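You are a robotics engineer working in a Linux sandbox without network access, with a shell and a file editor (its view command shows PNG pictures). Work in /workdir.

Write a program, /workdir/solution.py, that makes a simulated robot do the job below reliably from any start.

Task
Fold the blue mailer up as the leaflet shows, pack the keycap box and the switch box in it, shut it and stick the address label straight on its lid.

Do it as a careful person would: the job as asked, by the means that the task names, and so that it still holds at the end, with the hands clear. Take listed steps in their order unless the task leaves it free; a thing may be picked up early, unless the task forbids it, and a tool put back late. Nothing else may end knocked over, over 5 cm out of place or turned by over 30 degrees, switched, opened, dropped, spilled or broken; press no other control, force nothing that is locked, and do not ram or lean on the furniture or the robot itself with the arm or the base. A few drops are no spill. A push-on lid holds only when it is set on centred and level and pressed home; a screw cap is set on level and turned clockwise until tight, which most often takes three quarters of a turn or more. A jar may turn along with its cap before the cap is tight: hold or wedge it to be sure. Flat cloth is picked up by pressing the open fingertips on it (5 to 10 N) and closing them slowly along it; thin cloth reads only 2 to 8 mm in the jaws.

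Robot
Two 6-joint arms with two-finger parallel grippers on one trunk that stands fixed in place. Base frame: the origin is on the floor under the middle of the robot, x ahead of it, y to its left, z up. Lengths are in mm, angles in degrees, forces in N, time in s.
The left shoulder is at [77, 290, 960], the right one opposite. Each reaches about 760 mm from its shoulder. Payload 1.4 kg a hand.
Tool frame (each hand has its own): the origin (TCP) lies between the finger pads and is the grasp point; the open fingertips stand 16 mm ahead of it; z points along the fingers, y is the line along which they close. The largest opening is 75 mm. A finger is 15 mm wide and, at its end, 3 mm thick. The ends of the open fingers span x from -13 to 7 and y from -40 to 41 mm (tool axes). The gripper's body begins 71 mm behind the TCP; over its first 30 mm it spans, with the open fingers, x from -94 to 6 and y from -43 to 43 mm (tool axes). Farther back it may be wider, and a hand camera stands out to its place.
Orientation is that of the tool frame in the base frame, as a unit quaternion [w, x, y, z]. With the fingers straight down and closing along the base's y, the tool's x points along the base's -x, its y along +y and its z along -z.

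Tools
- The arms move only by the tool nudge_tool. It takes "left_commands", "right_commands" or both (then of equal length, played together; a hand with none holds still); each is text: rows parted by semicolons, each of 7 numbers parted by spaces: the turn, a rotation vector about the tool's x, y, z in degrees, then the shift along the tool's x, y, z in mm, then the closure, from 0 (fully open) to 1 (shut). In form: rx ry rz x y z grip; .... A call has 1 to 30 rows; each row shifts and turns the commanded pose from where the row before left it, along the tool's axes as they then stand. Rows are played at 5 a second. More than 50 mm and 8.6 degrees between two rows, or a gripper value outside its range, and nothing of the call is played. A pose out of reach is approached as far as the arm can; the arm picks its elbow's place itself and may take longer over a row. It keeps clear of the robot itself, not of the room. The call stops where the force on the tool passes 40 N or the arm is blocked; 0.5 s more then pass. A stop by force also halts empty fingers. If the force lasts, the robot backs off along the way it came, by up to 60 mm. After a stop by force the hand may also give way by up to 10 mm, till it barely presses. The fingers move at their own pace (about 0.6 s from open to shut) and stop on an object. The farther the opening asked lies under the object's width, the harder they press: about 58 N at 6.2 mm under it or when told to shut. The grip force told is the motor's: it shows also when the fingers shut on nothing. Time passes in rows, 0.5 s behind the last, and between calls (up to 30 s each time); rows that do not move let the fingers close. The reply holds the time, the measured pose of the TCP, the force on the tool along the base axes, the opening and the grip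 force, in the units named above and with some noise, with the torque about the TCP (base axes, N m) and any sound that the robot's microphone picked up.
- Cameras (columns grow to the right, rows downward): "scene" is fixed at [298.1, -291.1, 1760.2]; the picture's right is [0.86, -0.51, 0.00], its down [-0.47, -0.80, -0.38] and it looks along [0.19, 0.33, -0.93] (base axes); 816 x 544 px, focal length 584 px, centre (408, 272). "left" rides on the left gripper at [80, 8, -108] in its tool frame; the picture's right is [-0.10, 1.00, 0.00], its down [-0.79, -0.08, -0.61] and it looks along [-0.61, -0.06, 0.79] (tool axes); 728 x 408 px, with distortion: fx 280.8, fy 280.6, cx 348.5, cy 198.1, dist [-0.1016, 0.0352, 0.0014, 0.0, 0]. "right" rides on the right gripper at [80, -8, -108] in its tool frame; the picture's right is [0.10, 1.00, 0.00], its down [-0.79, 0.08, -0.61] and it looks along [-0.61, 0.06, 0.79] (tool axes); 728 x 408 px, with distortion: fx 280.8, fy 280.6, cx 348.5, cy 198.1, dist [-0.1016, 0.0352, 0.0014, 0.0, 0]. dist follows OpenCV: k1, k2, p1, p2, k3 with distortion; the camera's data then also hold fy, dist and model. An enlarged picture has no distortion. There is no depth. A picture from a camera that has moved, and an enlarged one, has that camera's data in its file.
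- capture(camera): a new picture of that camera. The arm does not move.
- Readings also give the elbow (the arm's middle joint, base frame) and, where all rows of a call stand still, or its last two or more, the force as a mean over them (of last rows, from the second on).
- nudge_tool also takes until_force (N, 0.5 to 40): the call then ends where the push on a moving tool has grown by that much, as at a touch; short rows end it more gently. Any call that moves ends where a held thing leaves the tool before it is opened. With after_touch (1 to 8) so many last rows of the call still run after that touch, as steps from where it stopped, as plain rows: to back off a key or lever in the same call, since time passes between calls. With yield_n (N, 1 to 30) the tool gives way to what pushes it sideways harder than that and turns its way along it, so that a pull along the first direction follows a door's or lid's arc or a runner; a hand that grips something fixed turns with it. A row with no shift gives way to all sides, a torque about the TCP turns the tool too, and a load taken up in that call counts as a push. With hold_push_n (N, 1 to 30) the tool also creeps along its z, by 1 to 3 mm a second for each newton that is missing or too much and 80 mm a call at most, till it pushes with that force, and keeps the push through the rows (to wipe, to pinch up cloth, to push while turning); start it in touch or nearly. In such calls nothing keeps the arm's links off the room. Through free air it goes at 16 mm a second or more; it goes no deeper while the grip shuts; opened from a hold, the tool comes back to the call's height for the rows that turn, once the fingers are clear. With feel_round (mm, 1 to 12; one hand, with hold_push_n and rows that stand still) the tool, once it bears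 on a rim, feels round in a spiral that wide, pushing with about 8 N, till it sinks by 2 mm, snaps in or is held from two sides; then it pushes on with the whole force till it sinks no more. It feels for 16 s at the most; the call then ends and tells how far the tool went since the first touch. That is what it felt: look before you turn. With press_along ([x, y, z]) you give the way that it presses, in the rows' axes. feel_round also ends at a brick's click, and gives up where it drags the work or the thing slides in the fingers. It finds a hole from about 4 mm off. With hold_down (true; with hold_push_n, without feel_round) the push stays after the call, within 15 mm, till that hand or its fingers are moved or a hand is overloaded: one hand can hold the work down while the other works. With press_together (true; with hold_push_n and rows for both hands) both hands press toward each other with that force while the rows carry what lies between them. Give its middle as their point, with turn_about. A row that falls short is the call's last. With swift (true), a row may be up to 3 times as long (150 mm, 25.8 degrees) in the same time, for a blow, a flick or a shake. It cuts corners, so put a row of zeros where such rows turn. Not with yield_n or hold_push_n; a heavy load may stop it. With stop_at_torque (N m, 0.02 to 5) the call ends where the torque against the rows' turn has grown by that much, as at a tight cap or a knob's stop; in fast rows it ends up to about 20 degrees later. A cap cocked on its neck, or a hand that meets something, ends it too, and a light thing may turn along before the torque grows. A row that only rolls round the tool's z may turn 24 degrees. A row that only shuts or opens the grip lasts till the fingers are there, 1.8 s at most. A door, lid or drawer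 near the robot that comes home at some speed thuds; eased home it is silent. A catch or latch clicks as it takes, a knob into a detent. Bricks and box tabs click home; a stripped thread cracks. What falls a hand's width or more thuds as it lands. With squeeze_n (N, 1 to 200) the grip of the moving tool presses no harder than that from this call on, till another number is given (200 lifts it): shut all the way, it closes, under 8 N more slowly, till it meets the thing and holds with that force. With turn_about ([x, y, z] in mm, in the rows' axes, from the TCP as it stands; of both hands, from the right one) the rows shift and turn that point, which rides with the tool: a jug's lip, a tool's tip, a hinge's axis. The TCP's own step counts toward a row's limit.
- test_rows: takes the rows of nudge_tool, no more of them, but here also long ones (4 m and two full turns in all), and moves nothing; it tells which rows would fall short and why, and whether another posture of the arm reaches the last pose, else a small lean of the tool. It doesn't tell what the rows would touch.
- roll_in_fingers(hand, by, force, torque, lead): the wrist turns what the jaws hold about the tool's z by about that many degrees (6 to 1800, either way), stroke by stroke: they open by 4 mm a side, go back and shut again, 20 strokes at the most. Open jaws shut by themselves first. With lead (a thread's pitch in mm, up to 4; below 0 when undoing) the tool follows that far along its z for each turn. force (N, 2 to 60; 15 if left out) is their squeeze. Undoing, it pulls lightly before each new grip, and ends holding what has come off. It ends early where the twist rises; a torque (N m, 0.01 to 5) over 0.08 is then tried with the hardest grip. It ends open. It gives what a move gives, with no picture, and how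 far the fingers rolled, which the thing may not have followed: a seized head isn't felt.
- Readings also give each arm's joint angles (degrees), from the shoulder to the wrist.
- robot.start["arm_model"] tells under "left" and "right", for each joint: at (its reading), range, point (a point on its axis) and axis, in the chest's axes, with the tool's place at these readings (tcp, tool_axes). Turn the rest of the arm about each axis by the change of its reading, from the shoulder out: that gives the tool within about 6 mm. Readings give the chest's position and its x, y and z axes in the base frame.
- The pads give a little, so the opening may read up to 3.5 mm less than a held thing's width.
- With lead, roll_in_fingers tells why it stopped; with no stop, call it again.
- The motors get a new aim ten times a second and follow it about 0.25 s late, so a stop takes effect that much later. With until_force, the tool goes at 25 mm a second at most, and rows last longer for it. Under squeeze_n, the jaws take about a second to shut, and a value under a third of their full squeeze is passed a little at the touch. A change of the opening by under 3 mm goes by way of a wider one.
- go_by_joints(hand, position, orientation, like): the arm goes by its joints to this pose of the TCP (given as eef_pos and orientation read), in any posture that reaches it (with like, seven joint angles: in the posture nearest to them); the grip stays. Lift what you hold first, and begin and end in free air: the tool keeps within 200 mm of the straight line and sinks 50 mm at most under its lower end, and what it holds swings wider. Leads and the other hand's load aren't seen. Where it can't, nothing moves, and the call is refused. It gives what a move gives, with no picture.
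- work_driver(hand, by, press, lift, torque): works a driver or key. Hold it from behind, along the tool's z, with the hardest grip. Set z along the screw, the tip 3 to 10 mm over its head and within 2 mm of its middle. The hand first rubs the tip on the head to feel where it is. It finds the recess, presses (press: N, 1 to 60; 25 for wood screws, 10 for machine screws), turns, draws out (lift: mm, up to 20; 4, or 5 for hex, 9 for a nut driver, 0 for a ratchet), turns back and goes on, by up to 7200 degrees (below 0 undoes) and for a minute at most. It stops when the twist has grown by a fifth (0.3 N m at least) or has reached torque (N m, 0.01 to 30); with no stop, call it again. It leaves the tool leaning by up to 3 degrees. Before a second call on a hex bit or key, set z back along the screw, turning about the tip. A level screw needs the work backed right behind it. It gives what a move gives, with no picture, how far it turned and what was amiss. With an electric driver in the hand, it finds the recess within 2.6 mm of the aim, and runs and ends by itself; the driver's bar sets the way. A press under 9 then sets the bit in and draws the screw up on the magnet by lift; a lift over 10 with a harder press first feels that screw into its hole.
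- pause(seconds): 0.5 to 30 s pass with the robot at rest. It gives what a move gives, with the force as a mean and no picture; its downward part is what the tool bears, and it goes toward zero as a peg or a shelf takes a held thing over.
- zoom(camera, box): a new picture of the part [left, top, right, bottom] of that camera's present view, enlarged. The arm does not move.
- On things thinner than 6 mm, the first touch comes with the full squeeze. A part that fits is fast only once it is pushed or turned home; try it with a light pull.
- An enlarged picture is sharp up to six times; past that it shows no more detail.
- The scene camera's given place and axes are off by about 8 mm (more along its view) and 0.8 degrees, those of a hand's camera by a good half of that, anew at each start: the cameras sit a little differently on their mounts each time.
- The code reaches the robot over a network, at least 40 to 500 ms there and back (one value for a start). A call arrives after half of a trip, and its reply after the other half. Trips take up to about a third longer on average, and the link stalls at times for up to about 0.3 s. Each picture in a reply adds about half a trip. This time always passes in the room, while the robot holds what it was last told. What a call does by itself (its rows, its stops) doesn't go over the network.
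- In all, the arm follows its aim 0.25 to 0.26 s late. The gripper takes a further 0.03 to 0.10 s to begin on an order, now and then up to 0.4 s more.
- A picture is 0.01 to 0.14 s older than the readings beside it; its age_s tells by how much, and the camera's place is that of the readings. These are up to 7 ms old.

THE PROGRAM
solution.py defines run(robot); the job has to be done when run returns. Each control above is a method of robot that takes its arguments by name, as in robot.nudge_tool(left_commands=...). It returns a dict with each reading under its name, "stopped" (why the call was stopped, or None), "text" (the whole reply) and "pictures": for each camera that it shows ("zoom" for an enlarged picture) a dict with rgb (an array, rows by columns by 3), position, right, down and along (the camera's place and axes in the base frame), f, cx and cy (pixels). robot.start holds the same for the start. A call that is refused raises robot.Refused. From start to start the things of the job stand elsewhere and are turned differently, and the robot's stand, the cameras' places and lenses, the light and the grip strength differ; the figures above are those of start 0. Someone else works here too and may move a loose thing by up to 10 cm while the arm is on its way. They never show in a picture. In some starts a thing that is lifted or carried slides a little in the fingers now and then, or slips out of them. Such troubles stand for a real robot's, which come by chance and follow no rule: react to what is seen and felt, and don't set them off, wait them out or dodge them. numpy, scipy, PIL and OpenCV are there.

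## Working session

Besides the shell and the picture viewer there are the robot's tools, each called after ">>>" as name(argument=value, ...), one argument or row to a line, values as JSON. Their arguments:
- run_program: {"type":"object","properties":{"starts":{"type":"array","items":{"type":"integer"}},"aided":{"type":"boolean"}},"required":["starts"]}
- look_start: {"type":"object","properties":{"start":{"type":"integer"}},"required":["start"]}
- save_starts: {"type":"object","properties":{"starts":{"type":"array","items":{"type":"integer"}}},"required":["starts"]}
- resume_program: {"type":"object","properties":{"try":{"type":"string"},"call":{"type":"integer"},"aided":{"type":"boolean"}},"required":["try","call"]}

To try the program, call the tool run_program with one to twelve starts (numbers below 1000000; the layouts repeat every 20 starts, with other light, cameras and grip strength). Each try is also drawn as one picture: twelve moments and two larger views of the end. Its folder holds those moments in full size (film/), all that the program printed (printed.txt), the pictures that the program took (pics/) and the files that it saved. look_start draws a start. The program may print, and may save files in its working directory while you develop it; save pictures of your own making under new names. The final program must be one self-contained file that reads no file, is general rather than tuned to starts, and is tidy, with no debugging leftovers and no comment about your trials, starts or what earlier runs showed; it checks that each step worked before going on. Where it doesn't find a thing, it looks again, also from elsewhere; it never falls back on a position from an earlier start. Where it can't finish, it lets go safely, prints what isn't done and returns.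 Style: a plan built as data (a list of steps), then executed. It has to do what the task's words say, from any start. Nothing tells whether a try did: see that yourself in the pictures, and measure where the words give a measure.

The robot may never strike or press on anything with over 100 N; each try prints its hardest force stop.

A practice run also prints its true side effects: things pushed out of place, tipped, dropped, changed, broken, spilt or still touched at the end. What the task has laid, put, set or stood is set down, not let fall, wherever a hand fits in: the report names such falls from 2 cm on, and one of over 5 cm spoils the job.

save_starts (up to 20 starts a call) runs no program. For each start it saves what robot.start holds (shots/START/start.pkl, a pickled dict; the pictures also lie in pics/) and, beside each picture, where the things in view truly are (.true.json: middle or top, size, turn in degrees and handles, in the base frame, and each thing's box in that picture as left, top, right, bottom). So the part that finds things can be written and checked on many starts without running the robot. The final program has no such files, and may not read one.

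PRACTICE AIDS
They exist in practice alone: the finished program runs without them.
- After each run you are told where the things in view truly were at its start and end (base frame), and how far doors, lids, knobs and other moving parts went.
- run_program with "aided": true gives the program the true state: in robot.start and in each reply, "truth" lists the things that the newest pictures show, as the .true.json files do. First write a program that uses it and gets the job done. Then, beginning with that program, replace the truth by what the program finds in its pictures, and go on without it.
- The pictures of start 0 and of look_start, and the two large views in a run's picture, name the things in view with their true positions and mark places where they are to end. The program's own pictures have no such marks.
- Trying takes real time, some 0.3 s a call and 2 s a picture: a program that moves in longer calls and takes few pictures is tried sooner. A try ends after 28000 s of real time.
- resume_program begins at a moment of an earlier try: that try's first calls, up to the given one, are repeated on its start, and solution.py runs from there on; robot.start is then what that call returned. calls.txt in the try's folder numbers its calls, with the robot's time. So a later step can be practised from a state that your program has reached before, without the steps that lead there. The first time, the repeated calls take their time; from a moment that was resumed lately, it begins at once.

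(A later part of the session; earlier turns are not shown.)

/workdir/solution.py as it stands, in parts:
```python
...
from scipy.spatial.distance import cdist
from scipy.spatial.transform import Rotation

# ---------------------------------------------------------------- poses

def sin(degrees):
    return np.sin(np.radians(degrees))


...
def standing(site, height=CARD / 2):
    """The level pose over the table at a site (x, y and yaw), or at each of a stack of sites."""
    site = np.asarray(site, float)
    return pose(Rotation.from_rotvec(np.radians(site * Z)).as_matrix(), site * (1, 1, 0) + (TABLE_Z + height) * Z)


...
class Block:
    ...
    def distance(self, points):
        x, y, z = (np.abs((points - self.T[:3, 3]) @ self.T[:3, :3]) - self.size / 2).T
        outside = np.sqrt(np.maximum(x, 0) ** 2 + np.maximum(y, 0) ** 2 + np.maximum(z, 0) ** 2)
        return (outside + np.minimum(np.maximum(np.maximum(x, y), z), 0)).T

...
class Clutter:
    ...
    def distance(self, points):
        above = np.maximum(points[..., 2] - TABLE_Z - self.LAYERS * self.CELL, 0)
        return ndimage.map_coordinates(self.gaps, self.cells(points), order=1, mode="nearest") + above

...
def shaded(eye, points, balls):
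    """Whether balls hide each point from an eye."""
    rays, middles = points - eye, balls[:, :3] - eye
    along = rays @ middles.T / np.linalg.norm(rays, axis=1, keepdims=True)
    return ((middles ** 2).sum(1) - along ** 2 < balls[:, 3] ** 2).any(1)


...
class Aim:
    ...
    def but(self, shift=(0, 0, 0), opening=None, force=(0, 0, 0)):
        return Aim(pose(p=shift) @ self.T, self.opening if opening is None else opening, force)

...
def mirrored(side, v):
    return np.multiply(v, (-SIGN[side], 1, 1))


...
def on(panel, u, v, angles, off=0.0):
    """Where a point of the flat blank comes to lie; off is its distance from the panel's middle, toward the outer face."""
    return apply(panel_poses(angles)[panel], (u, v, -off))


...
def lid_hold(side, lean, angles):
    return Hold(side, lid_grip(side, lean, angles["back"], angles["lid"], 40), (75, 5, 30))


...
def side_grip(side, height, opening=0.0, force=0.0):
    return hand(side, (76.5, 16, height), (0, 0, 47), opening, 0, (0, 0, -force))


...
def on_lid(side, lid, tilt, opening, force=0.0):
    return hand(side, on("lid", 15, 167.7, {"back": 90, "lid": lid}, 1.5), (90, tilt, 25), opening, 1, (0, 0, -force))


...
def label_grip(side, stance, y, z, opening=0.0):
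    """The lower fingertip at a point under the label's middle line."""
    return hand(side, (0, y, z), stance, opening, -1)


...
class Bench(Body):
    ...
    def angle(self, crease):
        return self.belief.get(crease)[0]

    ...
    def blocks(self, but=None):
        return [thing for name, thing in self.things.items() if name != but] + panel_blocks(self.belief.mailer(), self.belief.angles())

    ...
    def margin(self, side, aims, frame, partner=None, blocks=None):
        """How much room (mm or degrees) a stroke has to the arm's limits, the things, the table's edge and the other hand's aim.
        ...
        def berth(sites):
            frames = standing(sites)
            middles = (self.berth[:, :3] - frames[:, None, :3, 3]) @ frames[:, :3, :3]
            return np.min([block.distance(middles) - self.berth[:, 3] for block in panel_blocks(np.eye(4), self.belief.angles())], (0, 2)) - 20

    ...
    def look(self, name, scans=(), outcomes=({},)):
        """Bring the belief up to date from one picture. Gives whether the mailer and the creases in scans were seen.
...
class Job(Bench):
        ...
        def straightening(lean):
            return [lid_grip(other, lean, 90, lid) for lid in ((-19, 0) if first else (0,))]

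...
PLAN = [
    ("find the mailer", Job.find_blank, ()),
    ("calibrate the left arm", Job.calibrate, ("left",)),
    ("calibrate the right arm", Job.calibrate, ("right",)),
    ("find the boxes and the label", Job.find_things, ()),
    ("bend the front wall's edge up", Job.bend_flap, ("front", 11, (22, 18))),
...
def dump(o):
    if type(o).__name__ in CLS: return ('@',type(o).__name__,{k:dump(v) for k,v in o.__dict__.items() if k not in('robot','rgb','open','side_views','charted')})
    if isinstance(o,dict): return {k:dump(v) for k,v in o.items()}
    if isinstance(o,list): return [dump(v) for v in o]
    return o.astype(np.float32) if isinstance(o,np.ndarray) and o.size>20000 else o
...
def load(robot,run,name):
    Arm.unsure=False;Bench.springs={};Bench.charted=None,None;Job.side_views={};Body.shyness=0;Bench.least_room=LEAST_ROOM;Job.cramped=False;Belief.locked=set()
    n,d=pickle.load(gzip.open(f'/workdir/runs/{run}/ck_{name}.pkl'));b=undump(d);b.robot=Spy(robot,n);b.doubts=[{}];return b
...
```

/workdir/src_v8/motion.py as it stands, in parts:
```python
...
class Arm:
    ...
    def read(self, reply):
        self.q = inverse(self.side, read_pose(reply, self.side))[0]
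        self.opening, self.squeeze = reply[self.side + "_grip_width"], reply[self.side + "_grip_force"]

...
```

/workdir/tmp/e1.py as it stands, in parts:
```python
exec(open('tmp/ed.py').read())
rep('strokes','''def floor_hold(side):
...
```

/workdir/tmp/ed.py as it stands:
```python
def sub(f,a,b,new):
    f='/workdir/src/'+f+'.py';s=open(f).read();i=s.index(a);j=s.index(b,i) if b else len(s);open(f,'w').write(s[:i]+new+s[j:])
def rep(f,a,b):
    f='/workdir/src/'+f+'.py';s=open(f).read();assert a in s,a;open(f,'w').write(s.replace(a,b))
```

```bash
cd /workdir && ln -sfn 2 shots/102 && python3 - <<'EOF'
import pickle,numpy as np
d=pickle.load(open('/workdir/tmp/lay/2.pkl','rb')); d['site']=np.array([187.,109,-78]); pickle.dump(d,open('/workdir/tmp/lay/102.pkl','wb'))
EOF
V=1 TO=9 W=260 ./dry 2 102; (for f in $(cat src/ORDER); do cat src/$f; done) > solution.py; python3 - <<'EOF'
import ast,re,collections
s=open('/workdir/solution.py').read()
t=ast.parse(s)
names=[n.name for n in ast.walk(t) if isinstance(n,(ast.FunctionDef,ast.ClassDef))]+[x.id for n in t.body if isinstance(n,ast.Assign) for g in n.targets for x in ast.walk(g) if isinstance(x,ast.Name)]+[a.asname or a.name for n in t.body if isinstance(n,(ast.Import,ast.ImportFrom)) for a in n.names]
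print('unused',[n for n in names if len(re.findall(r'\b'+n+r'\b',s))<2])
attrs=collections.Counter(n.attr for n in ast.walk(t) if isinstance(n,ast.Attribute) and isinstance(n.ctx,ast.Load))
print('write-only attrs',{n.attr for n in ast.walk(t) if isinstance(n,ast.Attribute) and isinstance(n.ctx,ast.Store) and not attrs[n.attr]})
for f in ast.walk(t):
    if isinstance(f,ast.FunctionDef):
        loads={n.id for n in ast.walk(f) if isinstance(n,ast.Name) and isinstance(n.ctx,ast.Load)}
        un=[a.arg for a in f.args.args if a.arg not in loads and a.arg!='self']+[n.id for n in ast.walk(f) if isinstance(n,ast.Name) and isinstance(n.ctx,ast.Store) and n.id not in loads and n.id!='_']
        if un: print(f.name,un)
print(max(map(len,s.splitlines())), re.findall(r'.*(?:print\(|open\(|truth|pickle).*',s))
EOF
cat src/motion.py
```

```text
2 cpu 37 robot s 252 
  start: 
  calibrate left arm: 
  calibrate right arm: 
  find boxes and label: 
  bend front wall's edge up: NOROOM:0 <00l> [234,99,-79]:16 <01l> [335,115,-57]:16 [320,130,-57]:4:card-keyc,1.1clut
  raise front wall: <11r> [350,130,-57]:7 NOROOM:0 !l203[23, 142, -9, 459] aside[30. 30.]->[381. 361.]:0 !r215[38, 28, -1, 357] slider[ 15. 120.]:0 !r61[28, 35, -1, 294] !r473[23, 50, -1, 291] <00l> [335,160,-72]:15 [320,175,-72]:-3:3.1clut,card-keyc,0.0trunk
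  stand tuck flap up: 
  lift lid: [290,145,-79]:16 [290,130,-72]:14 <10l>
  raise back wall: <00l>
102 cpu 37 robot s 242 
  start: 
  calibrate left arm: TROUBLE the left hand's camera doesn't see the fingertips @[138, 134]
  calibrate right arm: 
  find boxes and label: 
  bend front wall's edge up: NOROOM:0 <00l> [230,100,-78]:16 <01l> [335,115,-56]:16 [320,115,-56]:4:card-keyc,1.1clut
  raise front wall: <01r> [350,130,-63]:6:card-clut,1.1keyc,2.1keyc,0.0trunk NOROOM:0 !l203[23, 142, -9, 459] aside[30. 30.]->[381. 361.]:0 !r215[38, 28, -1, 357] slider[ 15. 120.]:0 !r61[28, 35, -1, 294] !r473[23, 50, -1, 291] <00l> [335,145,-70]:14 [320,175,
  stand tuck flap up: 
  lift lid: [290,145,-78]:16 [290,130,-70]:14 <10l>
  raise back wall: <00l> !via13:0
unused ['run', '__str__']
write-only attrs set()
167 ['            print(f"Could not {name}: {trouble}.")', '            print("Not done: " + "; ".join(name for name, _, _ in PLAN[number:]) + ".")', '    print("Done: the mailer is folded, packed, shut and labelled.")']


# ---------------------------------------------------------------- moving the arms

STIFFNESS = np.radians([80, 80, 80, 10, 10, 10])    # N m per degree of lag
JAWS = 75.0
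TIP = np.array([0.5, 0, 16.0])


def yielding(side, q, force):
    """How far the joints trail their aim while the fingertips put a force on the world."""
    T, at, along = forward(side, q)
    return (cross(along, T[..., :3, :] @ (*TIP, 1) - at) * force).sum(-1).T / 1000 / STIFFNESS


class Trouble(Exception):
    """A step didn't come out as it should."""


class Stopped(Trouble):
    """An arm didn't play all its rows."""


class NoRoom(Trouble):
    def __str__(self):
        return "there is no room on the table for this"


class Aim:
    """A true tool pose, the opening of the jaws and the force that the fingertips are to put on the world."""

    def __init__(self, T, opening=0.0, force=(0, 0, 0)):
        self.T, self.opening, self.force = T, opening, np.asarray(force, float)

    def toward(self, other, s):
        return Aim(blend(self.T, other.T, s), (1 - s) * self.opening + s * other.opening,
                   (1 - s) * self.force + s * other.force)

    def but(self, shift=(0, 0, 0), opening=None, force=(0, 0, 0)):
        return Aim(pose(p=shift) @ self.T, self.opening if opening is None else opening, force)

    def back(self, distance):
        return Aim(self.T @ pose(p=(0, 0, -distance)), self.opening)

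    def placed(self, frame):
        return Aim(frame @ self.T, self.opening, frame[:3, :3] @ self.force)


class Arm:
    """One arm: its last reading and aim, the pose that its motors were told, its load and that load's origin, and its frame."""

    def __init__(self, side, reply):
        self.side, self.load, self.origin, self.frame = side, NO_LOAD, None, np.eye(4)
        self.read(reply)
        self.aim = Aim(read_pose(reply, side), self.opening)
        self.halt(reply)

    def halt(self, reply):
        """After a stop, the motors are told to stay about where the arm is."""
        self.told, self.aim, self.unsure = read_pose(reply, self.side), self.aim.but(), True
        self.wanted, self.sense, self.trim = self.q, np.zeros(6), np.zeros(6)

    def read(self, reply):
        self.q = inverse(self.side, read_pose(reply, self.side))[0]
        self.opening, self.squeeze = reply[self.side + "_grip_width"], reply[self.side + "_grip_force"]

    def row(self, aim, q):
        """The next row, led ahead of the joint readings q by what friction and the aim's force will take."""
        self.sense = np.clip(self.sense + (q - self.wanted) / 0.12, -1, 1)
        friction = np.array([0.25, 0.2, 0.5, 0.5, 0.53, 0.47]) + (0, 0.06, 0, 0, 0, 0) * np.abs(gravity_torque(self.side, q))
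        lead = q + self.sense * friction + self.trim + yielding(self.side, q, aim.force)
        told = forward(self.side, np.clip(lead, JOINT_RANGE[:, 0] + (3, 3, 22, 3, 3, 3), JOINT_RANGE[:, 1] - 3))[0]
        step = inv(self.told) @ told
        self.told, self.aim, self.wanted = told, aim, q
        return [*rotvec(step[:3, :3]), *step[:3, 3], np.clip(1 - aim.opening / JAWS, 0, 1)]


class Body:
    """Both arms, moved along true poses."""

    def __init__(self, robot):
        self.robot, self.belief = robot, Belief()
        self.arms = {side: Arm(side, robot.start) for side in SIGN}
        self.lenses = {name: View(name, picture) for name, picture in robot.start["pictures"].items()}
        self.gains = {name: white_balance(lens) for name, lens in self.lenses.items()}
        self.mounts = {side: inv(self.arms[side].told) @ self.lenses[side].told for side in SIGN}
        self.clicks = 0
        self.shyness = 0.0    # the further room that the arms keep after one has met something

    def tool(self, side):
        return self.belief.tool(side, self.arms[side].q)

    def lag(self, side):
        return np.linalg.norm(apply(self.tool(side), TIP) - apply(self.arms[side].aim.T, TIP))

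    def take(self, reply):
        for arm in self.arms.values():
            arm.read(reply)
        self.clicks += "click" in reply["text"]

    def reset(self, side, T):
        """Go to a pose as it is read, which also makes the motors' aim known."""
        arm = self.arms[side]
        x, y, z, w = Rotation.from_matrix(T[:3, :3]).as_quat()
        self.take(self.robot.go_by_joints(hand=side, position=T[:3, 3].tolist(), orientation=[w, x, y, z]))
        arm.told, arm.wanted, arm.sense, arm.unsure = T, inverse(side, T)[0], np.zeros(6), False
        arm.aim = Aim(self.belief.tool(side, arm.wanted), arm.aim.opening)

    def steps(self, side, aims, speed, by_joints):
        """The aims and joint readings, one for each row, along a way."""
        arm, out = self.arms[side], []
        last = Aim(self.belief.tool(side, arm.wanted), arm.aim.opening, arm.aim.force)
        last_q = arm.wanted
        for aim in aims:
            q = self.belief.joints(side, aim.T)
            D = inv(last.T) @ aim.T
            effort = max(np.linalg.norm(D[:3, 3]), 4 * np.linalg.norm(rotvec(D[:3, :3])), 4 * np.abs(q - last_q).max())
            count = int(max(effort / (0.2 * speed), np.linalg.norm(aim.force - last.force) / 5,
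                            abs(aim.opening - last.opening) / min(25, 0.4 * speed))) + 1
            for s in np.arange(1, count + 1) / count:
                between = last.toward(aim, s)
                out.append((between, last_q + s * (q - last_q) if by_joints else self.belief.joints(side, between.T)))
            last, last_q = aim, q
        return out

    def play(self, side, steps, **options):
        """Send the rows. Card that folds between the jaws can end a call as if it had slipped; the rest is then sent anew."""
        arm = self.arms[side]
        while steps:
            rows = np.array([arm.row(*step) for step in steps[:30]])
            swift = np.linalg.norm(rows[:, :3], axis=1).max() > 8.5 or np.linalg.norm(rows[:, 3:6], axis=1).max() > 49
            text = "; ".join(" ".join(f"{v:.4f}" for v in row) for row in rows)
            reply = self.robot.nudge_tool(swift=bool(swift), **{side + "_commands": text}, **options)
            self.take(reply)
            why = reply["stopped"] or ("out of reach" if "short by" in reply["text"] else "")
            self.shyness += 5 * ("would meet" in reply["text"] or "force" in why)
            if why:
                for halted in self.arms.values() if reply["stopped"] else [arm]:
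                    halted.halt(reply)
                if "left the tool" not in why:
                    arm.aim = Aim(self.tool(side), arm.aim.opening)
                    raise Stopped(f"the {side} arm was stopped ({why})")
            row = re.search(r"row (\d+)", why)
            steps = steps[int(row.group(1)) if row else 30:]

    def move(self, side, aims, speed, by_joints=False):
        self.play(side, self.steps(side, aims, speed, by_joints))

    def balls(self, side, aim=None):
        aim = aim or self.arms[side].aim
        return arm_balls(side, inverse(side, aim.T)[0], aim.opening, self.arms[side].load)

    def travel(self, side, aim, blocks, speed=300.0):
        """Take a hand to an aim through free air, round the blocks and the other arm."""
        arm, now, other = self.arms[side], self.arms[side].aim, self.balls(OTHER[side])
        room = max(inverse(side, T)[1] for T in (aim.T, forward(side, self.belief.joints(side, aim.T))[0]))
        if room < -2 or clearance(self.balls(side, aim), [TABLE] + TRUNK, other) < 0:
            raise Trouble(f"the {side} hand can't get there")
        trunk = [Block(block.T, block.size + 2 * (16 + self.shyness)) for block in TRUNK]
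        way = route(side, inverse(side, now.T)[0], inverse(side, aim.T)[0], {now.opening, aim.opening},
                    arm.load, [TABLE] + trunk + blocks, other + (0, 0, 0, 6 + self.shyness))
        if way is None:
            raise Trouble(f"there is no clear way for the {side} hand")
        stops = [Aim(forward(side, q)[0], aim.opening) for q in way[:-1] for _ in range(2)]
        self.move(side, stops + [aim], speed, by_joints=True)
        if arm.unsure:
            self.reset(side, arm.told)
            self.move(side, [aim], speed)
        self.belief.loosen(side + " offset", 0.07)

    def settle(self, side, within=1.0):
        """Take out what friction has left between a free hand and its aim."""
        arm = self.arms[side]
        q = self.belief.joints(side, arm.aim.T)
        for _ in range(3):
            if self.lag(side) < within:
                break
            short = np.sign(q - arm.q) == np.sign(arm.sense)
            arm.trim = np.clip(np.where(short, arm.trim + (q - arm.q), 0), -1, 1)
            arm.wanted = arm.q
            self.play(side, [(arm.aim, q)])
        arm.trim = np.zeros(6)

    def picture(self, name, points=None, margin=0.0):
        """A new picture in which the arms are marked; with points, enlarged to hold them and a margin."""
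        if points is None:
            picture = self.robot.capture(camera=name)["pictures"][name]
        else:
            lens = self.lenses[name]
            camera = self.camera(lens) if name == "scene" else self.tool(name) @ self.mounts[name]
            points = np.concatenate([np.add(points, shift) for shift in np.r_[np.eye(3), -np.eye(3)] * margin])
            pixels = lens.project(apply(inv(camera), points))
            half = lens.size / 2 * np.clip((np.ptp(pixels, axis=0) / lens.size).max(), 1 / 6, 1)
            middle = np.clip((pixels.min(0) + pixels.max(0)) / 2, half, lens.size - half)
            box = [int(round(v)) for v in (*(middle - half), *(middle + half))]
            picture = self.robot.zoom(camera=name, box=box)["pictures"]["zoom"]
        view = View(name, picture, None if name == "scene" else self.arms[name].q, self.gains[name])
        for side, arm in self.arms.items():
            balls = shading_balls(side, inverse(side, self.tool(side))[0], arm.opening)
            view.cover(apply(inv(self.camera(view)), balls[:, :3]), balls[:, 3])
        return view

    def camera(self, view):
        return self.belief.camera(view)()

    def see_fingertips(self, side):
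        """Learn how the hand's camera sits from where it sees the open fingertips, with the blank behind them."""
        arm, mount = self.arms[side], self.mounts[side]
        frame = [(x, y, z) for x, z in ((20, 25), (-5, -15)) for y in (-58, 58)]
        view = self.picture(side, apply(self.tool(side), frame))
        tips = np.array([(5.6, s * (arm.opening / 2 + 1.0), 15.7) for s in (-1, 1)])
        guesses, behind = (view.project(apply(inv(mount), tips - (0, 0, back))) for back in (0, 20))
        found = [find_fingertip(view, guess, unit(guess - root)) for guess, root in zip(guesses, behind)]

        def miss(x):
            return (view.project(apply(inv(mount @ twist(self.belief.get(side + " mount", x))), tips)) - found).ravel()

        return all(tip is not None for tip in found) and self.belief.observe(miss, 0.15 * view.focal[0] / 150)

    def wait(self, seconds):
        self.take(self.robot.pause(seconds=seconds))
```

```bash
cd /workdir && rm shots/102 && awk 'length>140 {print FILENAME":"FNR": "$0}' src/*.py; head -5 solution.py
```

```text
src/bench.py:151:             return np.min([block.distance(middles) - self.berth[:, 3] for block in panel_blocks(np.eye(4), self.belief.angles())], (0, 2)) - 20
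src/bench.py:215:             self.stroke(side, [hold.way[0], aim.but(8 * Z), aim.but(1.5 * Z), aim.but(1.5 * Z, force=-hold.force * Z), aim.but(1.5 * Z, force=hold.way[1].force)], 110)
src/bench.py:333:         aims = [aim for aim in aims if self.margin(side, [aim], frame) > 10 and clearance(self.balls(side, aim.placed(frame)), self.blocks()) > 15]
src/bench.py:341:             if not self.exits[side] and shaded(self.lenses["scene"].told[:3, 3], points, shading_balls(side, arm.q, arm.opening)).mean() > share:
src/bench.py:385:         finds = [find_mailer(view, self.camera(view), belief.mailer(), {**belief.angles(), **doubt}, span, np.arange(-40, 41, 4)) for doubt in self.doubts]
src/find.py:120:     return max((search(view, camera, guess, shine, [rectangle(*LABEL)], 6, np.arange(-2, 3), 0.7, 3) for guess in guesses), key=lambda find: find[1])[0]
src/job.py:328:         sweeps = {wall: ear_sweep(side, wall, angle, self.angle(f"{side} {wall} ear")) for wall, angle in (("front", 88), ("back", self.angle("back")))}
src/job.py:361:                 self.stroke(side, [side_grip(side, height, 0, force) for height, force in ((15, 3), (10, 8), (9, 13), (9, 13), (9, 13))], 40)
src/job.py:381:                     (other, [held(lean).placed(side_lifted(side, 13)), upright(lean), *straightening(lean)] + lid_hold(other, lean, self.belief.angles()).way, None)]
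src/job.py:527:         return self.blocks(but=name) if mailer and self.angle("front") > 20 else [self.things[other] for other in self.things if other != name]
src/job.py:533:             return np.array([self.margin(side, box_picking(side, lean), standing(sites + turn * Z), blocks=blocks) for side, turn, lean in grips])
src/job.py:708:         self.pinch(side, [label_grip(side, stance, -24, z, opening) for z, opening in ((2, 20), (4, 14), (5, 9), (6, 4), (7, 0), (7, 0), (7, 0))], 20)
src/strokes.py:196:     return [wing_grip(side, lean, lid).but(mirrored(side, shift), opening) for shift, opening in (((0, -9, 0), 34), ((20, -20, 0), 66), ((60, -20, 15), 66))]
src/strokes.py:213:     return on_lid(side, lid, 90 - lid - tuck / 2, np.linalg.norm(on("tuck", 0, 241.7, angles, 1.5) - on("lid", 0, 167.7, angles, 1.5)), force)
src/strokes.py:263:     way = [label_grip(side, (90, -50, lean), LABEL[1] / 2 - 70 * cos(slope), LID_TOP + 1 + 70 * sin(slope)) for slope in np.linspace(45, 13, 4)]
import collections
import contextlib
import copy
import itertools
import re
```

```bash
cd /workdir && cp solution.py tmp/before.py && cat > tmp/e2.py <<'EOF'
exec(open('tmp/ed.py').read())
def br(f,a,b,n): rep(f,a+' '+b,a+'\n'+' '*n+b)
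br('bench','return np.min([block.distance(middles) - self.berth[:, 3]','for block in panel_blocks',27)
br('bench','aim.but(1.5 * Z),','aim.but(1.5 * Z, force=-hold',31)
br('bench','aims = [aim for aim in aims','if self.margin(side, [aim], frame) > 10',16)
br('bench','span, np.arange(-40, 41, 4))','for doubt in self.doubts',17)
br('find','for guess in guesses),','key=lambda find: find[1])[0]',15)
br('job','self.angle(f"{side} {wall} ear"))','for wall, angle in (("front", 88)',18)
br('job','[side_grip(side, height, 0, force)','for height, force in',35)
br('job','*straightening(lean)]','+ lid_hold(other',21)
br('job','standing(sites + turn * Z), blocks=blocks)','for side, turn, lean in grips',29)
br('job','[label_grip(side, stance, -24, z, opening)','for z, opening in',26)
br('strokes','but(mirrored(side, shift), opening)','for shift, opening in',12)
br('strokes','LID_TOP + 1 + 70 * sin(slope))','for slope in',11)
rep('strokes','''    return on_lid(side, lid, 90 - lid - tuck / 2, np.linalg.norm(on("tuck", 0, 241.7, angles, 1.5) - on("lid", 0, 167.7, angles, 1.5)), force)''',
'''    span = np.linalg.norm(on("tuck", 0, 241.7, angles, 1.5) - on("lid", 0, 167.7, angles, 1.5))
    return on_lid(side, lid, 90 - lid - tuck / 2, span, force)''')
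rep('job','''        return self.blocks(but=name) if mailer and self.angle("front") > 20 else [self.things[other] for other in self.things if other != name]''',
'''        if mailer and self.angle("front") > 20:
            return self.blocks(but=name)
        return [self.things[other] for other in self.things if other != name]''')
rep('bench','''        for side, arm in self.arms.items():
            if not self.exits[side] and shaded(self.lenses["scene"].told[:3, 3], points,''','''        eye = self.lenses["scene"].told[:3, 3]
        for side, arm in self.arms.items():
            if not self.exits[side] and shaded(eye, points,''')
rep('kin','import collections\n','''"""Fold the blue mailer, pack two boxes in it, shut it and stick the address label on its lid.

A model of the mailer's cut is fitted to the pictures. That gives the mailer's place, the angles of its creases
and the errors of the arms. PLAN, at the end, lists the steps; a step that fails is tried again after a fresh look.
"""

import collections
''')
rep('kin','import Rotation\n\n#','import Rotation\n\n\n#')
EOF
python3 tmp/e2.py; (for f in $(cat src/ORDER); do cat src/$f; done) > solution.py; python3 - <<'EOF'
import ast,difflib
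a,b=(ast.unparse(ast.parse(open(f).read())).splitlines() for f in('/workdir/tmp/before.py','/workdir/solution.py'))
print(*[l[:170] for l in difflib.unified_diff(a,b,n=0,lineterm='') if l[0] in '+-'],sep='\n')
EOF
awk 'length>140' solution.py | wc -l; W=200 ./dry 0 15; cp -r src src_v9
```

```text
--- 
+++ 
+"""Fold the blue mailer, pack two boxes in it, shut it and stick the address label on its lid.
+
+A model of the mailer's cut is fitted to the pictures. That gives the mailer's place, the angles of its creases
+and the errors of the arms. PLAN, at the end, lists the steps; a step that fails is tried again after a fresh look.
+"""
-    return on_lid(side, lid, 90 - lid - tuck / 2, np.linalg.norm(on('tuck', 0, 241.7, angles, 1.5) - on('lid', 0, 167.7, angles, 1.5)), force)
+    span = np.linalg.norm(on('tuck', 0, 241.7, angles, 1.5) - on('lid', 0, 167.7, angles, 1.5))
+    return on_lid(side, lid, 90 - lid - tuck / 2, span, force)
+        eye = self.lenses['scene'].told[:3, 3]
-            if not self.exits[side] and shaded(self.lenses['scene'].told[:3, 3], points, shading_balls(side, arm.q, arm.opening)).mean() > share:
+            if not self.exits[side] and shaded(eye, points, shading_balls(side, arm.q, arm.opening)).mean() > share:
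-        return self.blocks(but=name) if mailer and self.angle('front') > 20 else [self.things[other] for other in self.things if other != name]
+        if mailer and self.angle('front') > 20:
+            return self.blocks(but=name)
+        return [self.things[other] for other in self.things if other != name]
0
0 cpu 36 robot s 579
15 cpu 60 robot s 718 
  bend front wall's edge up: <01l> [305,25,-68]:1:0.1trunk,card-feed,card-clut,card-keyc
  raise front wall: NOROOM:0 <00l> [304,24,-68]:2:0.0jfar,card-feed,card-clut,0.1jfar !l204[18, 207, -10, 434] aside[75.  0.]->[502. 249.]:0 !r216[38, 31, -3, 353] slider[ 75. -15.]:0 !r61[37, 46, -3,
  lift lid: [275,100,-83]:14 [290,70,-75]:7 !via4:-5 <10l>
  pack switch box: slider[75.  0.]:0
```

>>> run_program(
  starts=[100,101,102,103,104,105,106,107,108,109,110,111],
  aided=false,
)

```text
start 100: the program ran to its end; ended at 957 s after 489 calls; force stops 0; side effects: none; picture: runs/135_start100/film.png
truly, at the start (base frame, mm): blue mailer middle [442.0, 79.0, 741.0], turned -122.0 degrees; keycap box middle [621.0, 276.0, 748.0], turned -135.0 degrees; blue mailer inside top [445.0, 77.0, 743.0], turned -122.0 degrees; switch box middle [464.0, -206.0, 748.0], turned -98.0 degrees; address label middle [580.0, -156.0, 815.0], turned -110.0 degrees; blue mailer right inner wall middle [349.0, -66.0, 741.0], turned to -0.0 degrees (shut 90.0, open 0.0); blue mailer front wall middle [375.0, 122.0, 741.0], turned to 0.0 degrees (shut 90.0, open 0.0); blue mailer right wall top middle [366.0, -39.0, 741.0], turned to -0.0 degrees (shut 90.0, open 0.0); blue mailer right front ear middle [323.0, 38.0, 741.0], turned to -0.0 degrees (shut 90.0, open 0.0); blue mailer left front ear middle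 [429.0, 204.0, 741.0], turned to -0.0 degrees (shut 90.0, open 0.0); blue mailer right outer wall middle [383.0, -13.0, 741.0], turned to -0.0 degrees (shut 90.0, open 0.0); blue mailer right back ear middle [454.0, -46.0, 741.0], turned to 0.0 degrees (shut 90.0, open 0.0); blue mailer left outer wall middle [500.0, 171.0, 741.0], turned to -0.0 degrees (shut 90.0, open 0.0); blue mailer left wall top middle [517.0, 198.0, 741.0], turned to -0.0 degrees (shut 90.0, open 0.0); blue mailer right lid wing middle [526.0, -80.0, 741.0], turned to 0.0 degrees (shut 90.0, open 0.0); blue mailer back wall middle [508.0, 37.0, 741.0], turned to -0.0 degrees (shut 90.0, open 0.0)
truly, at the end (base frame, mm): blue mailer middle [418.0, 68.0, 741.0], turned -61.0 degrees; address label middle [423.0, 53.0, 798.0], turned -61.0 degrees; green plug middle [347.0, 438.0, 748.0], turned 90.0 degrees; yellow plug middle [395.0, 438.0, 748.0], turned 90.0 degrees; red plug middle [443.0, 414.0, 748.0], turned 90.0 degrees; blue plug middle [491.0, 414.0, 748.0], turned 90.0 degrees; blue mailer left wall top middle [380.0, 135.0, 799.0], turned to 81.7 degrees (shut 90.0, open 0.0); blue mailer left outer wall middle [379.0, 138.0, 770.0], turned to 89.6 degrees (shut 90.0, open 0.0); blue mailer left inner wall middle [382.0, 132.0, 772.0], turned to 97.5 degrees (shut 90.0, open 0.0); blue mailer left lid wing middle [386.0, 127.0, 776.0], turned to 93.3 degrees (shut 90.0, open 0.0); blue mailer left front ear middle [354.0, 120.0, 770.0], turned to 89.4 degrees (shut 90.0, open 0.0); chip heat sink middle [595.0, -445.0, 748.0], turned -90.0 degrees; blue mailer lid middle [418.0, 68.0, 796.0], turned to 91.4 degrees (shut 90.0, open 0.0); processor middle [595.0, -515.0, 757.0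], turned -90.0 degrees; blue mailer back wall middle [461.0, 92.0, 770.0], turned to 91.3 degrees (shut 90.0, open 0.0); processor rest middle [595.0, -515.0, 747.0], turned -90.0 degrees
truly, parts that move: blue mailer right inner wall turns from 90 (shut) to 0 (open) degrees: -0 at the start, -0 to 111.2 on the way, 96.4 at the end; blue mailer front wall turns from 90 (shut) to 0 (open) degrees: 0 at the start, 0 to 143 on the way, 87.1 at the end; blue mailer right wall top turns from 90 (shut) to 0 (open) degrees: -0 at the start, -0.1 to 84.3 on the way, 82.8 at the end; blue mailer right front ear turns from 90 (shut) to 0 (open) degrees: -0 at the start, -18.3 to 164.8 on the way, 89.4 at the end; blue mailer left front ear turns from 90 (shut) to 0 (open) degrees: -0 at the start, -18.3 to 163.9 on the way, 89.4 at the end; blue mailer right outer wall turns from 90 (shut) to 0 (open) degrees: -0 at the start, -4.8 to 91.5 on the way, 89.5 at the end; blue mailer right back ear turns from 90 (shut) to 0 (open) degrees: 0 at the start, -10.1 to 163.5 on the way, 89.4 at the end; blue mailer left outer wall turns from 90 (shut) to 0 (open) degrees: -0 at the start, -0 to 91.3 on the way, 89.6 at the end
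Could not take the label: the label stayed on the feeder.
Done: the mailer is folded, packed, shut and labelled.

start 101: the program ran to its end; ended at 1036 s after 602 calls; force stops 0; side effects: none; picture: runs/135_start101/film.png
truly, at the start (base frame, mm): blue mailer middle [301.0, 117.0, 741.0], turned -98.0 degrees; keycap box middle [474.0, 331.0, 748.0], turned 14.0 degrees; blue mailer inside top [305.0, 116.0, 743.0], turned -98.0 degrees; switch box middle [236.0, -167.0, 748.0], turned -58.0 degrees; address label middle [356.0, -173.0, 815.0], turned -61.0 degrees; blue mailer left outer wall middle [316.0, 225.0, 741.0], turned to -0.0 degrees (shut 90.0, open 0.0); blue mailer left back ear middle [391.0, 204.0, 741.0], turned to 0.0 degrees (shut 90.0, open 0.0); blue mailer left wall top middle [320.0, 256.0, 741.0], turned to -0.0 degrees (shut 90.0, open 0.0); blue mailer left inner wall middle [325.0, 287.0, 741.0], turned to -0.0 degrees (shut 90.0, open 0.0); blue mailer back wall middle [379.0, 106.0, 741.0], turned to -0.0 degrees (shut 90.0, open 0.0); blue mailer left front ear middle [238.0, 226.0, 741.0], turned to -0.0 degrees (shut 90.0, open 0.0); blue mailer left lid wing middle [468.0, 184.0, 741.0], turned to 0.0 degrees (shut 90.0, open 0.0); blue mailer front wall middle [223.0, 128.0, 741.0], turned to 0.0 degrees (shut 90.0, open 0.0); blue mailer right inner wall middle [277.0, -53.0, 741.0], turned to -0.0 degrees (shut 90.0, open 0.0); blue mailer right wall top middle [281.0, -23.0, 741.0], turned to -0.0 degrees (shut 90.0, open 0.0); blue mailer lid middle [456.0, 95.0, 741.0], turned to -0.0 degrees (shut 90.0, open 0.0)
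truly, at the end (base frame, mm): blue mailer middle [406.0, 64.0, 741.0], turned -59.0 degrees; address label middle [421.0, 45.0, 798.0], turned -60.0 degrees; blue plug middle [341.0, 464.0, 748.0], turned 90.0 degrees; red plug middle [293.0, 464.0, 748.0], turned 90.0 degrees; chip heat sink middle [445.0, -395.0, 748.0], turned -90.0 degrees; processor middle [445.0, -465.0, 757.0], turned -90.0 degrees; yellow plug middle [245.0, 488.0, 748.0], turned 90.0 degrees; green plug middle [197.0, 488.0, 748.0], turned 90.0 degrees; blue mailer left wall top middle [366.0, 130.0, 799.0], turned to 82.7 degrees (shut 90.0, open 0.0); label feeder middle [393.0, -152.0, 777.0], turned -61.0 degrees; blue mailer left outer wall middle [365.0, 133.0, 770.0], turned to 89.5 degrees (shut 90.0, open 0.0); blue mailer left lid wing middle [371.0, 124.0, 776.0], turned to 88.9 degrees (shut 90.0, open 0.0); blue mailer left inner wall middle [368.0, 127.0, 772.0], turned to 96.6 degrees (shut 90.0, open 0.0); processor cooler middle [555.0, -465.0, 761.0], turned -90.0 degrees; cooler fan middle [555.0, -375.0, 747.0], turned -90.0 degrees; blue mailer left front ear middle [341.0, 115.0, 769.0], turned to 89.4 degrees (shut 90.0, open 0.0)
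truly, parts that move: blue mailer left outer wall turns from 90 (shut) to 0 (open) degrees: -0 at the start, -0 to 91.7 on the way, 89.5 at the end; blue mailer left back ear turns from 90 (shut) to 0 (open) degrees: 0 at the start, -1 to 155.2 on the way, 89.4 at the end; blue mailer left wall top turns from 90 (shut) to 0 (open) degrees: -0 at the start, -0.2 to 93.4 on the way, 82.7 at the end; blue mailer left inner wall turns from 90 (shut) to 0 (open) degrees: -0 at the start, -0.1 to 111.3 on the way, 96.6 at the end; blue mailer back wall turns from 90 (shut) to 0 (open) degrees: -0 at the start, -0.1 to 137.4 on the way, 91.3 at the end; blue mailer left front ear turns from 90 (shut) to 0 (open) degrees: -0 at the start, -18.6 to 163.9 on the way, 89.4 at the end; blue mailer left lid wing turns from 90 (shut) to 0 (open) degrees: 0 at the start, -0.4 to 159.3 on the way, 88.9 at the end; blue mailer front wall turns from 90 (shut) to 0 (open) degrees: 0 at the start, 0 to 143.1 on the way, 89.1 at the end
Could not bend the front wall's edge up: the left arm was stopped (out of reach).
Could not fold the right side: there is no room on the table for this.
Could not pack the keycap box: the keycap box isn't where it was.
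Done: the mailer is folded, packed, shut and labelled.

start 102: the program ran to its end; ended at 1248 s after 641 calls; force stops 0; side effects: none; picture: runs/135_start102/film.png
truly, at the start (base frame, mm): blue mailer middle [239.0, 103.0, 741.0], turned -79.0 degrees; keycap box middle [356.0, 335.0, 748.0], turned 178.0 degrees; blue mailer inside top [243.0, 104.0, 743.0], turned -79.0 degrees; switch box middle [217.0, -183.0, 748.0], turned 101.0 degrees; address label middle [354.0, -130.0, 815.0], turned -121.0 degrees; blue mailer right wall top middle [266.0, -35.0, 741.0], turned to -0.0 degrees (shut 90.0, open 0.0); blue mailer right outer wall middle [260.0, -4.0, 741.0], turned to -0.0 degrees (shut 90.0, open 0.0); blue mailer right inner wall middle [271.0, -66.0, 741.0], turned to -0.0 degrees (shut 90.0, open 0.0); blue mailer right back ear middle [334.0, 21.0, 741.0], turned to 0.0 degrees (shut 90.0, open 0.0); blue mailer right front ear middle [182.0, -9.0, 741.0], turned to -0.0 degrees (shut 90.0, open 0.0); label feeder middle [390.0, -152.0, 777.0], turned -121.0 degrees; blue mailer back wall middle [317.0, 118.0, 741.0], turned to -0.0 degrees (shut 90.0, open 0.0); blue mailer right lid wing middle [410.0, 45.0, 741.0], turned to 0.0 degrees (shut 90.0, open 0.0); blue mailer front wall middle [162.0, 88.0, 741.0], turned to 0.0 degrees (shut 90.0, open 0.0); blue mailer left back ear middle [297.0, 215.0, 741.0], turned to 0.0 degrees (shut 90.0, open 0.0); blue mailer lid middle [393.0, 133.0, 741.0], turned to -0.0 degrees (shut 90.0, open 0.0)
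truly, at the end (base frame, mm): blue mailer middle [391.0, 151.0, 741.0], turned -82.0 degrees; keycap box middle [391.0, 184.0, 751.0], turned 95.0 degrees; blue mailer inside top [395.0, 151.0, 743.0], turned -82.0 degrees; switch box middle [398.0, 131.0, 751.0], turned -82.0 degrees; address label middle [354.0, -130.0, 815.0], turned -121.0 degrees; blue mailer left lid wing middle [428.0, 246.0, 848.0], turned to -0.0 degrees (shut 90.0, open 0.0); blue mailer tuck flap middle [421.0, 155.0, 912.0], turned to 51.2 degrees (shut 90.0, open 0.0); red plug middle [293.0, 464.0, 748.0], turned 90.0 degrees; blue plug middle [341.0, 464.0, 748.0], turned 90.0 degrees; blue mailer left wall top middle [380.0, 227.0, 799.0], turned to 81.3 degrees (shut 90.0, open 0.0); yellow plug middle [245.0, 488.0, 748.0], turned 90.0 degrees; chip heat sink middle [445.0, -395.0, 748.0], turned -90.0 degrees; processor middle [445.0, -465.0, 757.0], turned -90.0 degrees; blue mailer left front ear middle [350.0, 223.0, 770.0], turned to 89.4 degrees (shut 90.0, open 0.0); blue mailer left outer wall middle [380.0, 230.0, 770.0], turned to 89.6 degrees (shut 90.0, open 0.0); green plug middle [197.0, 488.0, 748.0], turned 90.0 degrees
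truly, parts that move: blue mailer right wall top turns from 90 (shut) to 0 (open) degrees: -0 at the start, -0 to 97.5 on the way, 91.7 at the end; blue mailer right outer wall turns from 90 (shut) to 0 (open) degrees: -0 at the start, -0.1 to 90.5 on the way, 89.5 at the end; blue mailer right inner wall turns from 90 (shut) to 0 (open) degrees: -0 at the start, -0 to 110.5 on the way, 87.6 at the end; blue mailer right back ear turns from 90 (shut) to 0 (open) degrees: 0 at the start, -6 to 162.6 on the way, 89.4 at the end; blue mailer right front ear turns from 90 (shut) to 0 (open) degrees: -0 at the start, -27.9 to 153.9 on the way, 89.4 at the end; blue mailer back wall turns from 90 (shut) to 0 (open) degrees: -0 at the start, -0.1 to 138.8 on the way, 90.9 at the end; blue mailer right lid wing turns from 90 (shut) to 0 (open) degrees: 0 at the start, -0.9 to 55.4 on the way, 26.5 at the end; blue mailer front wall turns from 90 (shut) to 0 (open) degrees: 0 at the start, 0 to 146.8 on the way, 86 at the end
Could not bend the front wall's edge up: there is no room on the table for this.
Could not fold the right ears in: an ear sprang back.
Could not pack the switch box: the switch box can't be gripped.
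Could not fold the right wing in: the flap caught on something.
Could not fold the right wing in: the flap caught on something.
Could not fold the right wing in: the flap caught on something.
Could not fold the right wing in: the flap caught on something.
Could not fold the right wing in: the flap caught on something.
Could not fold the right wing in: the flap caught on something.
Could not fold the right wing in: the flap caught on something.
Could not fold the right wing in: the flap caught on something.
Could not fold the right wing in: the flap caught on something.
Could not fold the right wing in: the flap caught on something.
Not done: fold the right wing in; fold the left wing in; shut the lid; take the label; lay the label on the lid; press the label on; see the label lie straight.

start 103: the program ran to its end; ended at 968 s after 545 calls; force stops 0; side effects: none; picture: runs/135_start103/film.png
truly, at the start (base frame, mm): blue mailer middle [391.0, 103.0, 742.0], turned -64.0 degrees; keycap box middle [572.0, 274.0, 751.0], turned 71.0 degrees; blue mailer inside top [394.0, 105.0, 743.0], turned -64.0 degrees; switch box middle [284.0, -122.0, 748.0], turned 158.0 degrees; address label middle [489.0, -210.0, 815.0], turned -68.0 degrees; blue mailer left wall top middle [329.0, 229.0, 742.0], turned to -0.0 degrees (shut 90.0, open 0.0); blue mailer left outer wall middle [343.0, 201.0, 742.0], turned to 0.0 degrees (shut 90.0, open 0.0); blue mailer left inner wall middle [315.0, 257.0, 742.0], turned to -0.0 degrees (shut 90.0, open 0.0); blue mailer left back ear middle [417.0, 226.0, 742.0], turned to 0.0 degrees (shut 90.0, open 0.0); blue mailer left front ear middle [278.0, 157.0, 741.0], turned to 0.0 degrees (shut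 90.0, open 0.0); blue mailer left lid wing middle [492.0, 252.0, 741.0], turned to 0.0 degrees (shut 90.0, open 0.0); blue mailer back wall middle [462.0, 138.0, 742.0], turned to 0.0 degrees (shut 90.0, open 0.0); blue mailer front wall middle [320.0, 68.0, 741.0], turned to 0.0 degrees (shut 90.0, open 0.0); red plug middle [343.0, 414.0, 748.0], turned 90.0 degrees; blue plug middle [391.0, 414.0, 748.0], turned 90.0 degrees; blue mailer lid middle [531.0, 172.0, 741.0], turned to -0.0 degrees (shut 90.0, open 0.0)
truly, at the end (base frame, mm): blue mailer middle [424.0, 37.0, 741.0], turned -116.0 degrees; blue mailer inside top [427.0, 35.0, 743.0], turned -116.0 degrees; address label middle [415.0, 15.0, 798.0], turned -116.0 degrees; red plug middle [343.0, 414.0, 748.0], turned 90.0 degrees; yellow plug middle [295.0, 438.0, 748.0], turned 90.0 degrees; blue plug middle [391.0, 414.0, 748.0], turned 90.0 degrees; green plug middle [247.0, 438.0, 748.0], turned 90.0 degrees; chip heat sink middle [495.0, -445.0, 748.0], turned -90.0 degrees; processor middle [495.0, -515.0, 757.0], turned -90.0 degrees; processor rest middle [495.0, -515.0, 747.0], turned -90.0 degrees; label feeder middle [529.0, -194.0, 777.0], turned -68.0 degrees; blue mailer left wall top middle [458.0, 106.0, 799.0], turned to 82.0 degrees (shut 90.0, open 0.0); cooler fan middle [605.0, -425.0, 747.0], turned -90.0 degrees; blue mailer left outer wall middle [459.0, 109.0, 770.0], turned to 89.6 degrees (shut 90.0, open 0.0); processor cooler middle [605.0, -515.0, 761.0], turned -90.0 degrees; blue mailer left inner wall middle [456.0, 103.0, 772.0], turned to 97.2 degrees (shut 90.0, open 0.0)
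truly, parts that move: blue mailer left wall top turns from 90 (shut) to 0 (open) degrees: -0 at the start, -0 to 89.9 on the way, 82 at the end; blue mailer left outer wall turns from 90 (shut) to 0 (open) degrees: 0 at the start, 0 to 91.4 on the way, 89.6 at the end; blue mailer left inner wall turns from 90 (shut) to 0 (open) degrees: -0 at the start, -0 to 110.6 on the way, 97.2 at the end; blue mailer left back ear turns from 90 (shut) to 0 (open) degrees: 0 at the start, -1 to 162.8 on the way, 89.4 at the end; blue mailer left front ear turns from 90 (shut) to 0 (open) degrees: 0 at the start, -19.1 to 163.7 on the way, 89.5 at the end; blue mailer left lid wing turns from 90 (shut) to 0 (open) degrees: 0 at the start, -1 to 166.5 on the way, 93.7 at the end; blue mailer back wall turns from 90 (shut) to 0 (open) degrees: 0 at the start, -0.1 to 137.7 on the way, 86.2 at the end; blue mailer front wall turns from 90 (shut) to 0 (open) degrees: 0 at the start, 0 to 143.3 on the way, 91.3 at the end
Could not take the label: the label isn't where it was.
Could not take the label: the label isn't where it was.
Could not take the label: the label isn't where it was.
Could not take the label: the label isn't where it was.
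Could not take the label: the label isn't where it was.
Could not take the label: the label isn't where it was.
Done: the mailer is folded, packed, shut and labelled.

start 104: the program ran to its end; ended at 1044 s after 499 calls; force stops 0; side effects: none; picture: runs/135_start104/film.png
truly, at the start (base frame, mm): blue mailer middle [325.0, -43.0, 741.0], turned -59.0 degrees; keycap box middle [476.0, 233.0, 748.0], turned -90.0 degrees; blue mailer inside top [329.0, -41.0, 743.0], turned -59.0 degrees; switch box middle [267.0, -240.0, 748.0], turned -54.0 degrees; address label middle [514.0, -192.0, 815.0], turned -79.0 degrees; blue mailer right front ear middle [310.0, -168.0, 741.0], turned to -0.0 degrees (shut 90.0, open 0.0); blue mailer right wall top middle [398.0, -164.0, 741.0], turned to -0.0 degrees (shut 90.0, open 0.0); blue mailer right inner wall middle [414.0, -190.0, 741.0], turned to -0.0 degrees (shut 90.0, open 0.0); blue mailer right outer wall middle [381.0, -136.0, 741.0], turned to -0.0 degrees (shut 90.0, open 0.0); blue mailer left wall top middle [253.0, 78.0, 741.0], turned to -0.0 degrees (shut 90.0, open 0.0); blue mailer left outer wall middle [269.0, 50.0, 741.0], turned to -0.0 degrees (shut 90.0, open 0.0); blue mailer left inner wall middle [237.0, 104.0, 741.0], turned to -0.0 degrees (shut 90.0, open 0.0); blue mailer left back ear middle [341.0, 82.0, 741.0], turned to 0.0 degrees (shut 90.0, open 0.0); blue mailer left front ear middle [208.0, 2.0, 741.0], turned to -0.0 degrees (shut 90.0, open 0.0); blue mailer front wall middle [258.0, -83.0, 741.0], turned to 0.0 degrees (shut 90.0, open 0.0); blue mailer right back ear middle [443.0, -88.0, 741.0], turned to 0.0 degrees (shut 90.0, open 0.0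)
truly, at the end (base frame, mm): blue mailer middle [418.0, 55.0, 741.0], turned -65.0 degrees; switch box middle [433.0, 31.0, 751.0], turned -70.0 degrees; address label middle [427.0, 39.0, 798.0], turned -66.0 degrees; yellow plug middle [295.0, 388.0, 748.0], turned 90.0 degrees; red plug middle [343.0, 364.0, 748.0], turned 90.0 degrees; green plug middle [247.0, 388.0, 748.0], turned 90.0 degrees; blue plug middle [391.0, 364.0, 748.0], turned 90.0 degrees; blue mailer left wall top middle [385.0, 125.0, 799.0], turned to 84.2 degrees (shut 90.0, open 0.0); blue mailer left outer wall middle [384.0, 128.0, 770.0], turned to 89.5 degrees (shut 90.0, open 0.0); blue mailer left inner wall middle [387.0, 122.0, 772.0], turned to 95.1 degrees (shut 90.0, open 0.0); blue mailer left lid wing middle [390.0, 117.0, 776.0], turned to 93.2 degrees (shut 90.0, open 0.0); blue mailer left front ear middle [358.0, 112.0, 770.0], turned to 89.4 degrees (shut 90.0, open 0.0); blue mailer lid middle [418.0, 55.0, 796.0], turned to 91.5 degrees (shut 90.0, open 0.0); blue mailer back wall middle [463.0, 76.0, 770.0], turned to 91.2 degrees (shut 90.0, open 0.0); blue mailer tuck flap middle [374.0, 35.0, 769.0], turned to 88.0 degrees (shut 90.0, open 0.0); blue mailer front wall middle [370.0, 33.0, 770.0], turned to 85.9 degrees (shut 90.0, open 0.0)
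truly, parts that move: blue mailer right front ear turns from 90 (shut) to 0 (open) degrees: -0 at the start, -21.5 to 154.5 on the way, 89.4 at the end; blue mailer right wall top turns from 90 (shut) to 0 (open) degrees: -0 at the start, -0.1 to 88.6 on the way, 81.6 at the end; blue mailer right inner wall turns from 90 (shut) to 0 (open) degrees: -0 at the start, -0 to 111.9 on the way, 97.6 at the end; blue mailer right outer wall turns from 90 (shut) to 0 (open) degrees: -0 at the start, -0.1 to 90.4 on the way, 89.6 at the end; blue mailer left wall top turns from 90 (shut) to 0 (open) degrees: -0 at the start, -0 to 90.2 on the way, 84.2 at the end; blue mailer left outer wall turns from 90 (shut) to 0 (open) degrees: -0 at the start, -0 to 91.4 on the way, 89.5 at the end; blue mailer left inner wall turns from 90 (shut) to 0 (open) degrees: -0 at the start, -0 to 109.7 on the way, 95.1 at the end; blue mailer left back ear turns from 90 (shut) to 0 (open) degrees: 0 at the start, -1 to 155.4 on the way, 89.4 at the end
Done: the mailer is folded, packed, shut and labelled.

start 105: the program ran to its end; ended at 891 s after 460 calls; force stops 0; side effects: none; picture: runs/135_start105/film.png
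truly, at the start (base frame, mm): blue mailer middle [430.0, -76.0, 741.0], turned -67.0 degrees; keycap box middle [578.0, 202.0, 748.0], turned -137.0 degrees; blue mailer inside top [434.0, -74.0, 743.0], turned -67.0 degrees; switch box middle [422.0, -321.0, 748.0], turned -163.0 degrees; address label middle [590.0, -292.0, 815.0], turned -96.0 degrees; blue mailer left front ear middle [320.0, -16.0, 741.0], turned to -0.0 degrees (shut 90.0, open 0.0); blue mailer left inner wall middle [362.0, 82.0, 741.0], turned to -0.0 degrees (shut 90.0, open 0.0); blue mailer left wall top middle [374.0, 54.0, 741.0], turned to -0.0 degrees (shut 90.0, open 0.0); blue mailer right front ear middle [398.0, -197.0, 741.0], turned to -0.0 degrees (shut 90.0, open 0.0); blue mailer left outer wall middle [387.0, 24.0, 741.0], turned to -0.0 degrees (shut 90.0, open 0.0); blue mailer front wall middle [358.0, -107.0, 741.0], turned to 0.0 degrees (shut 90.0, open 0.0); blue mailer right outer wall middle [473.0, -176.0, 741.0], turned to -0.0 degrees (shut 90.0, open 0.0); blue mailer right wall top middle [486.0, -205.0, 741.0], turned to -0.0 degrees (shut 90.0, open 0.0); blue mailer left back ear middle [462.0, 46.0, 741.0], turned to 0.0 degrees (shut 90.0, open 0.0); blue mailer right inner wall middle [498.0, -234.0, 741.0], turned to -0.0 degrees (shut 90.0, open 0.0); blue mailer back wall middle [503.0, -44.0, 741.0], turned to -0.0 degrees (shut 90.0, open 0.0)
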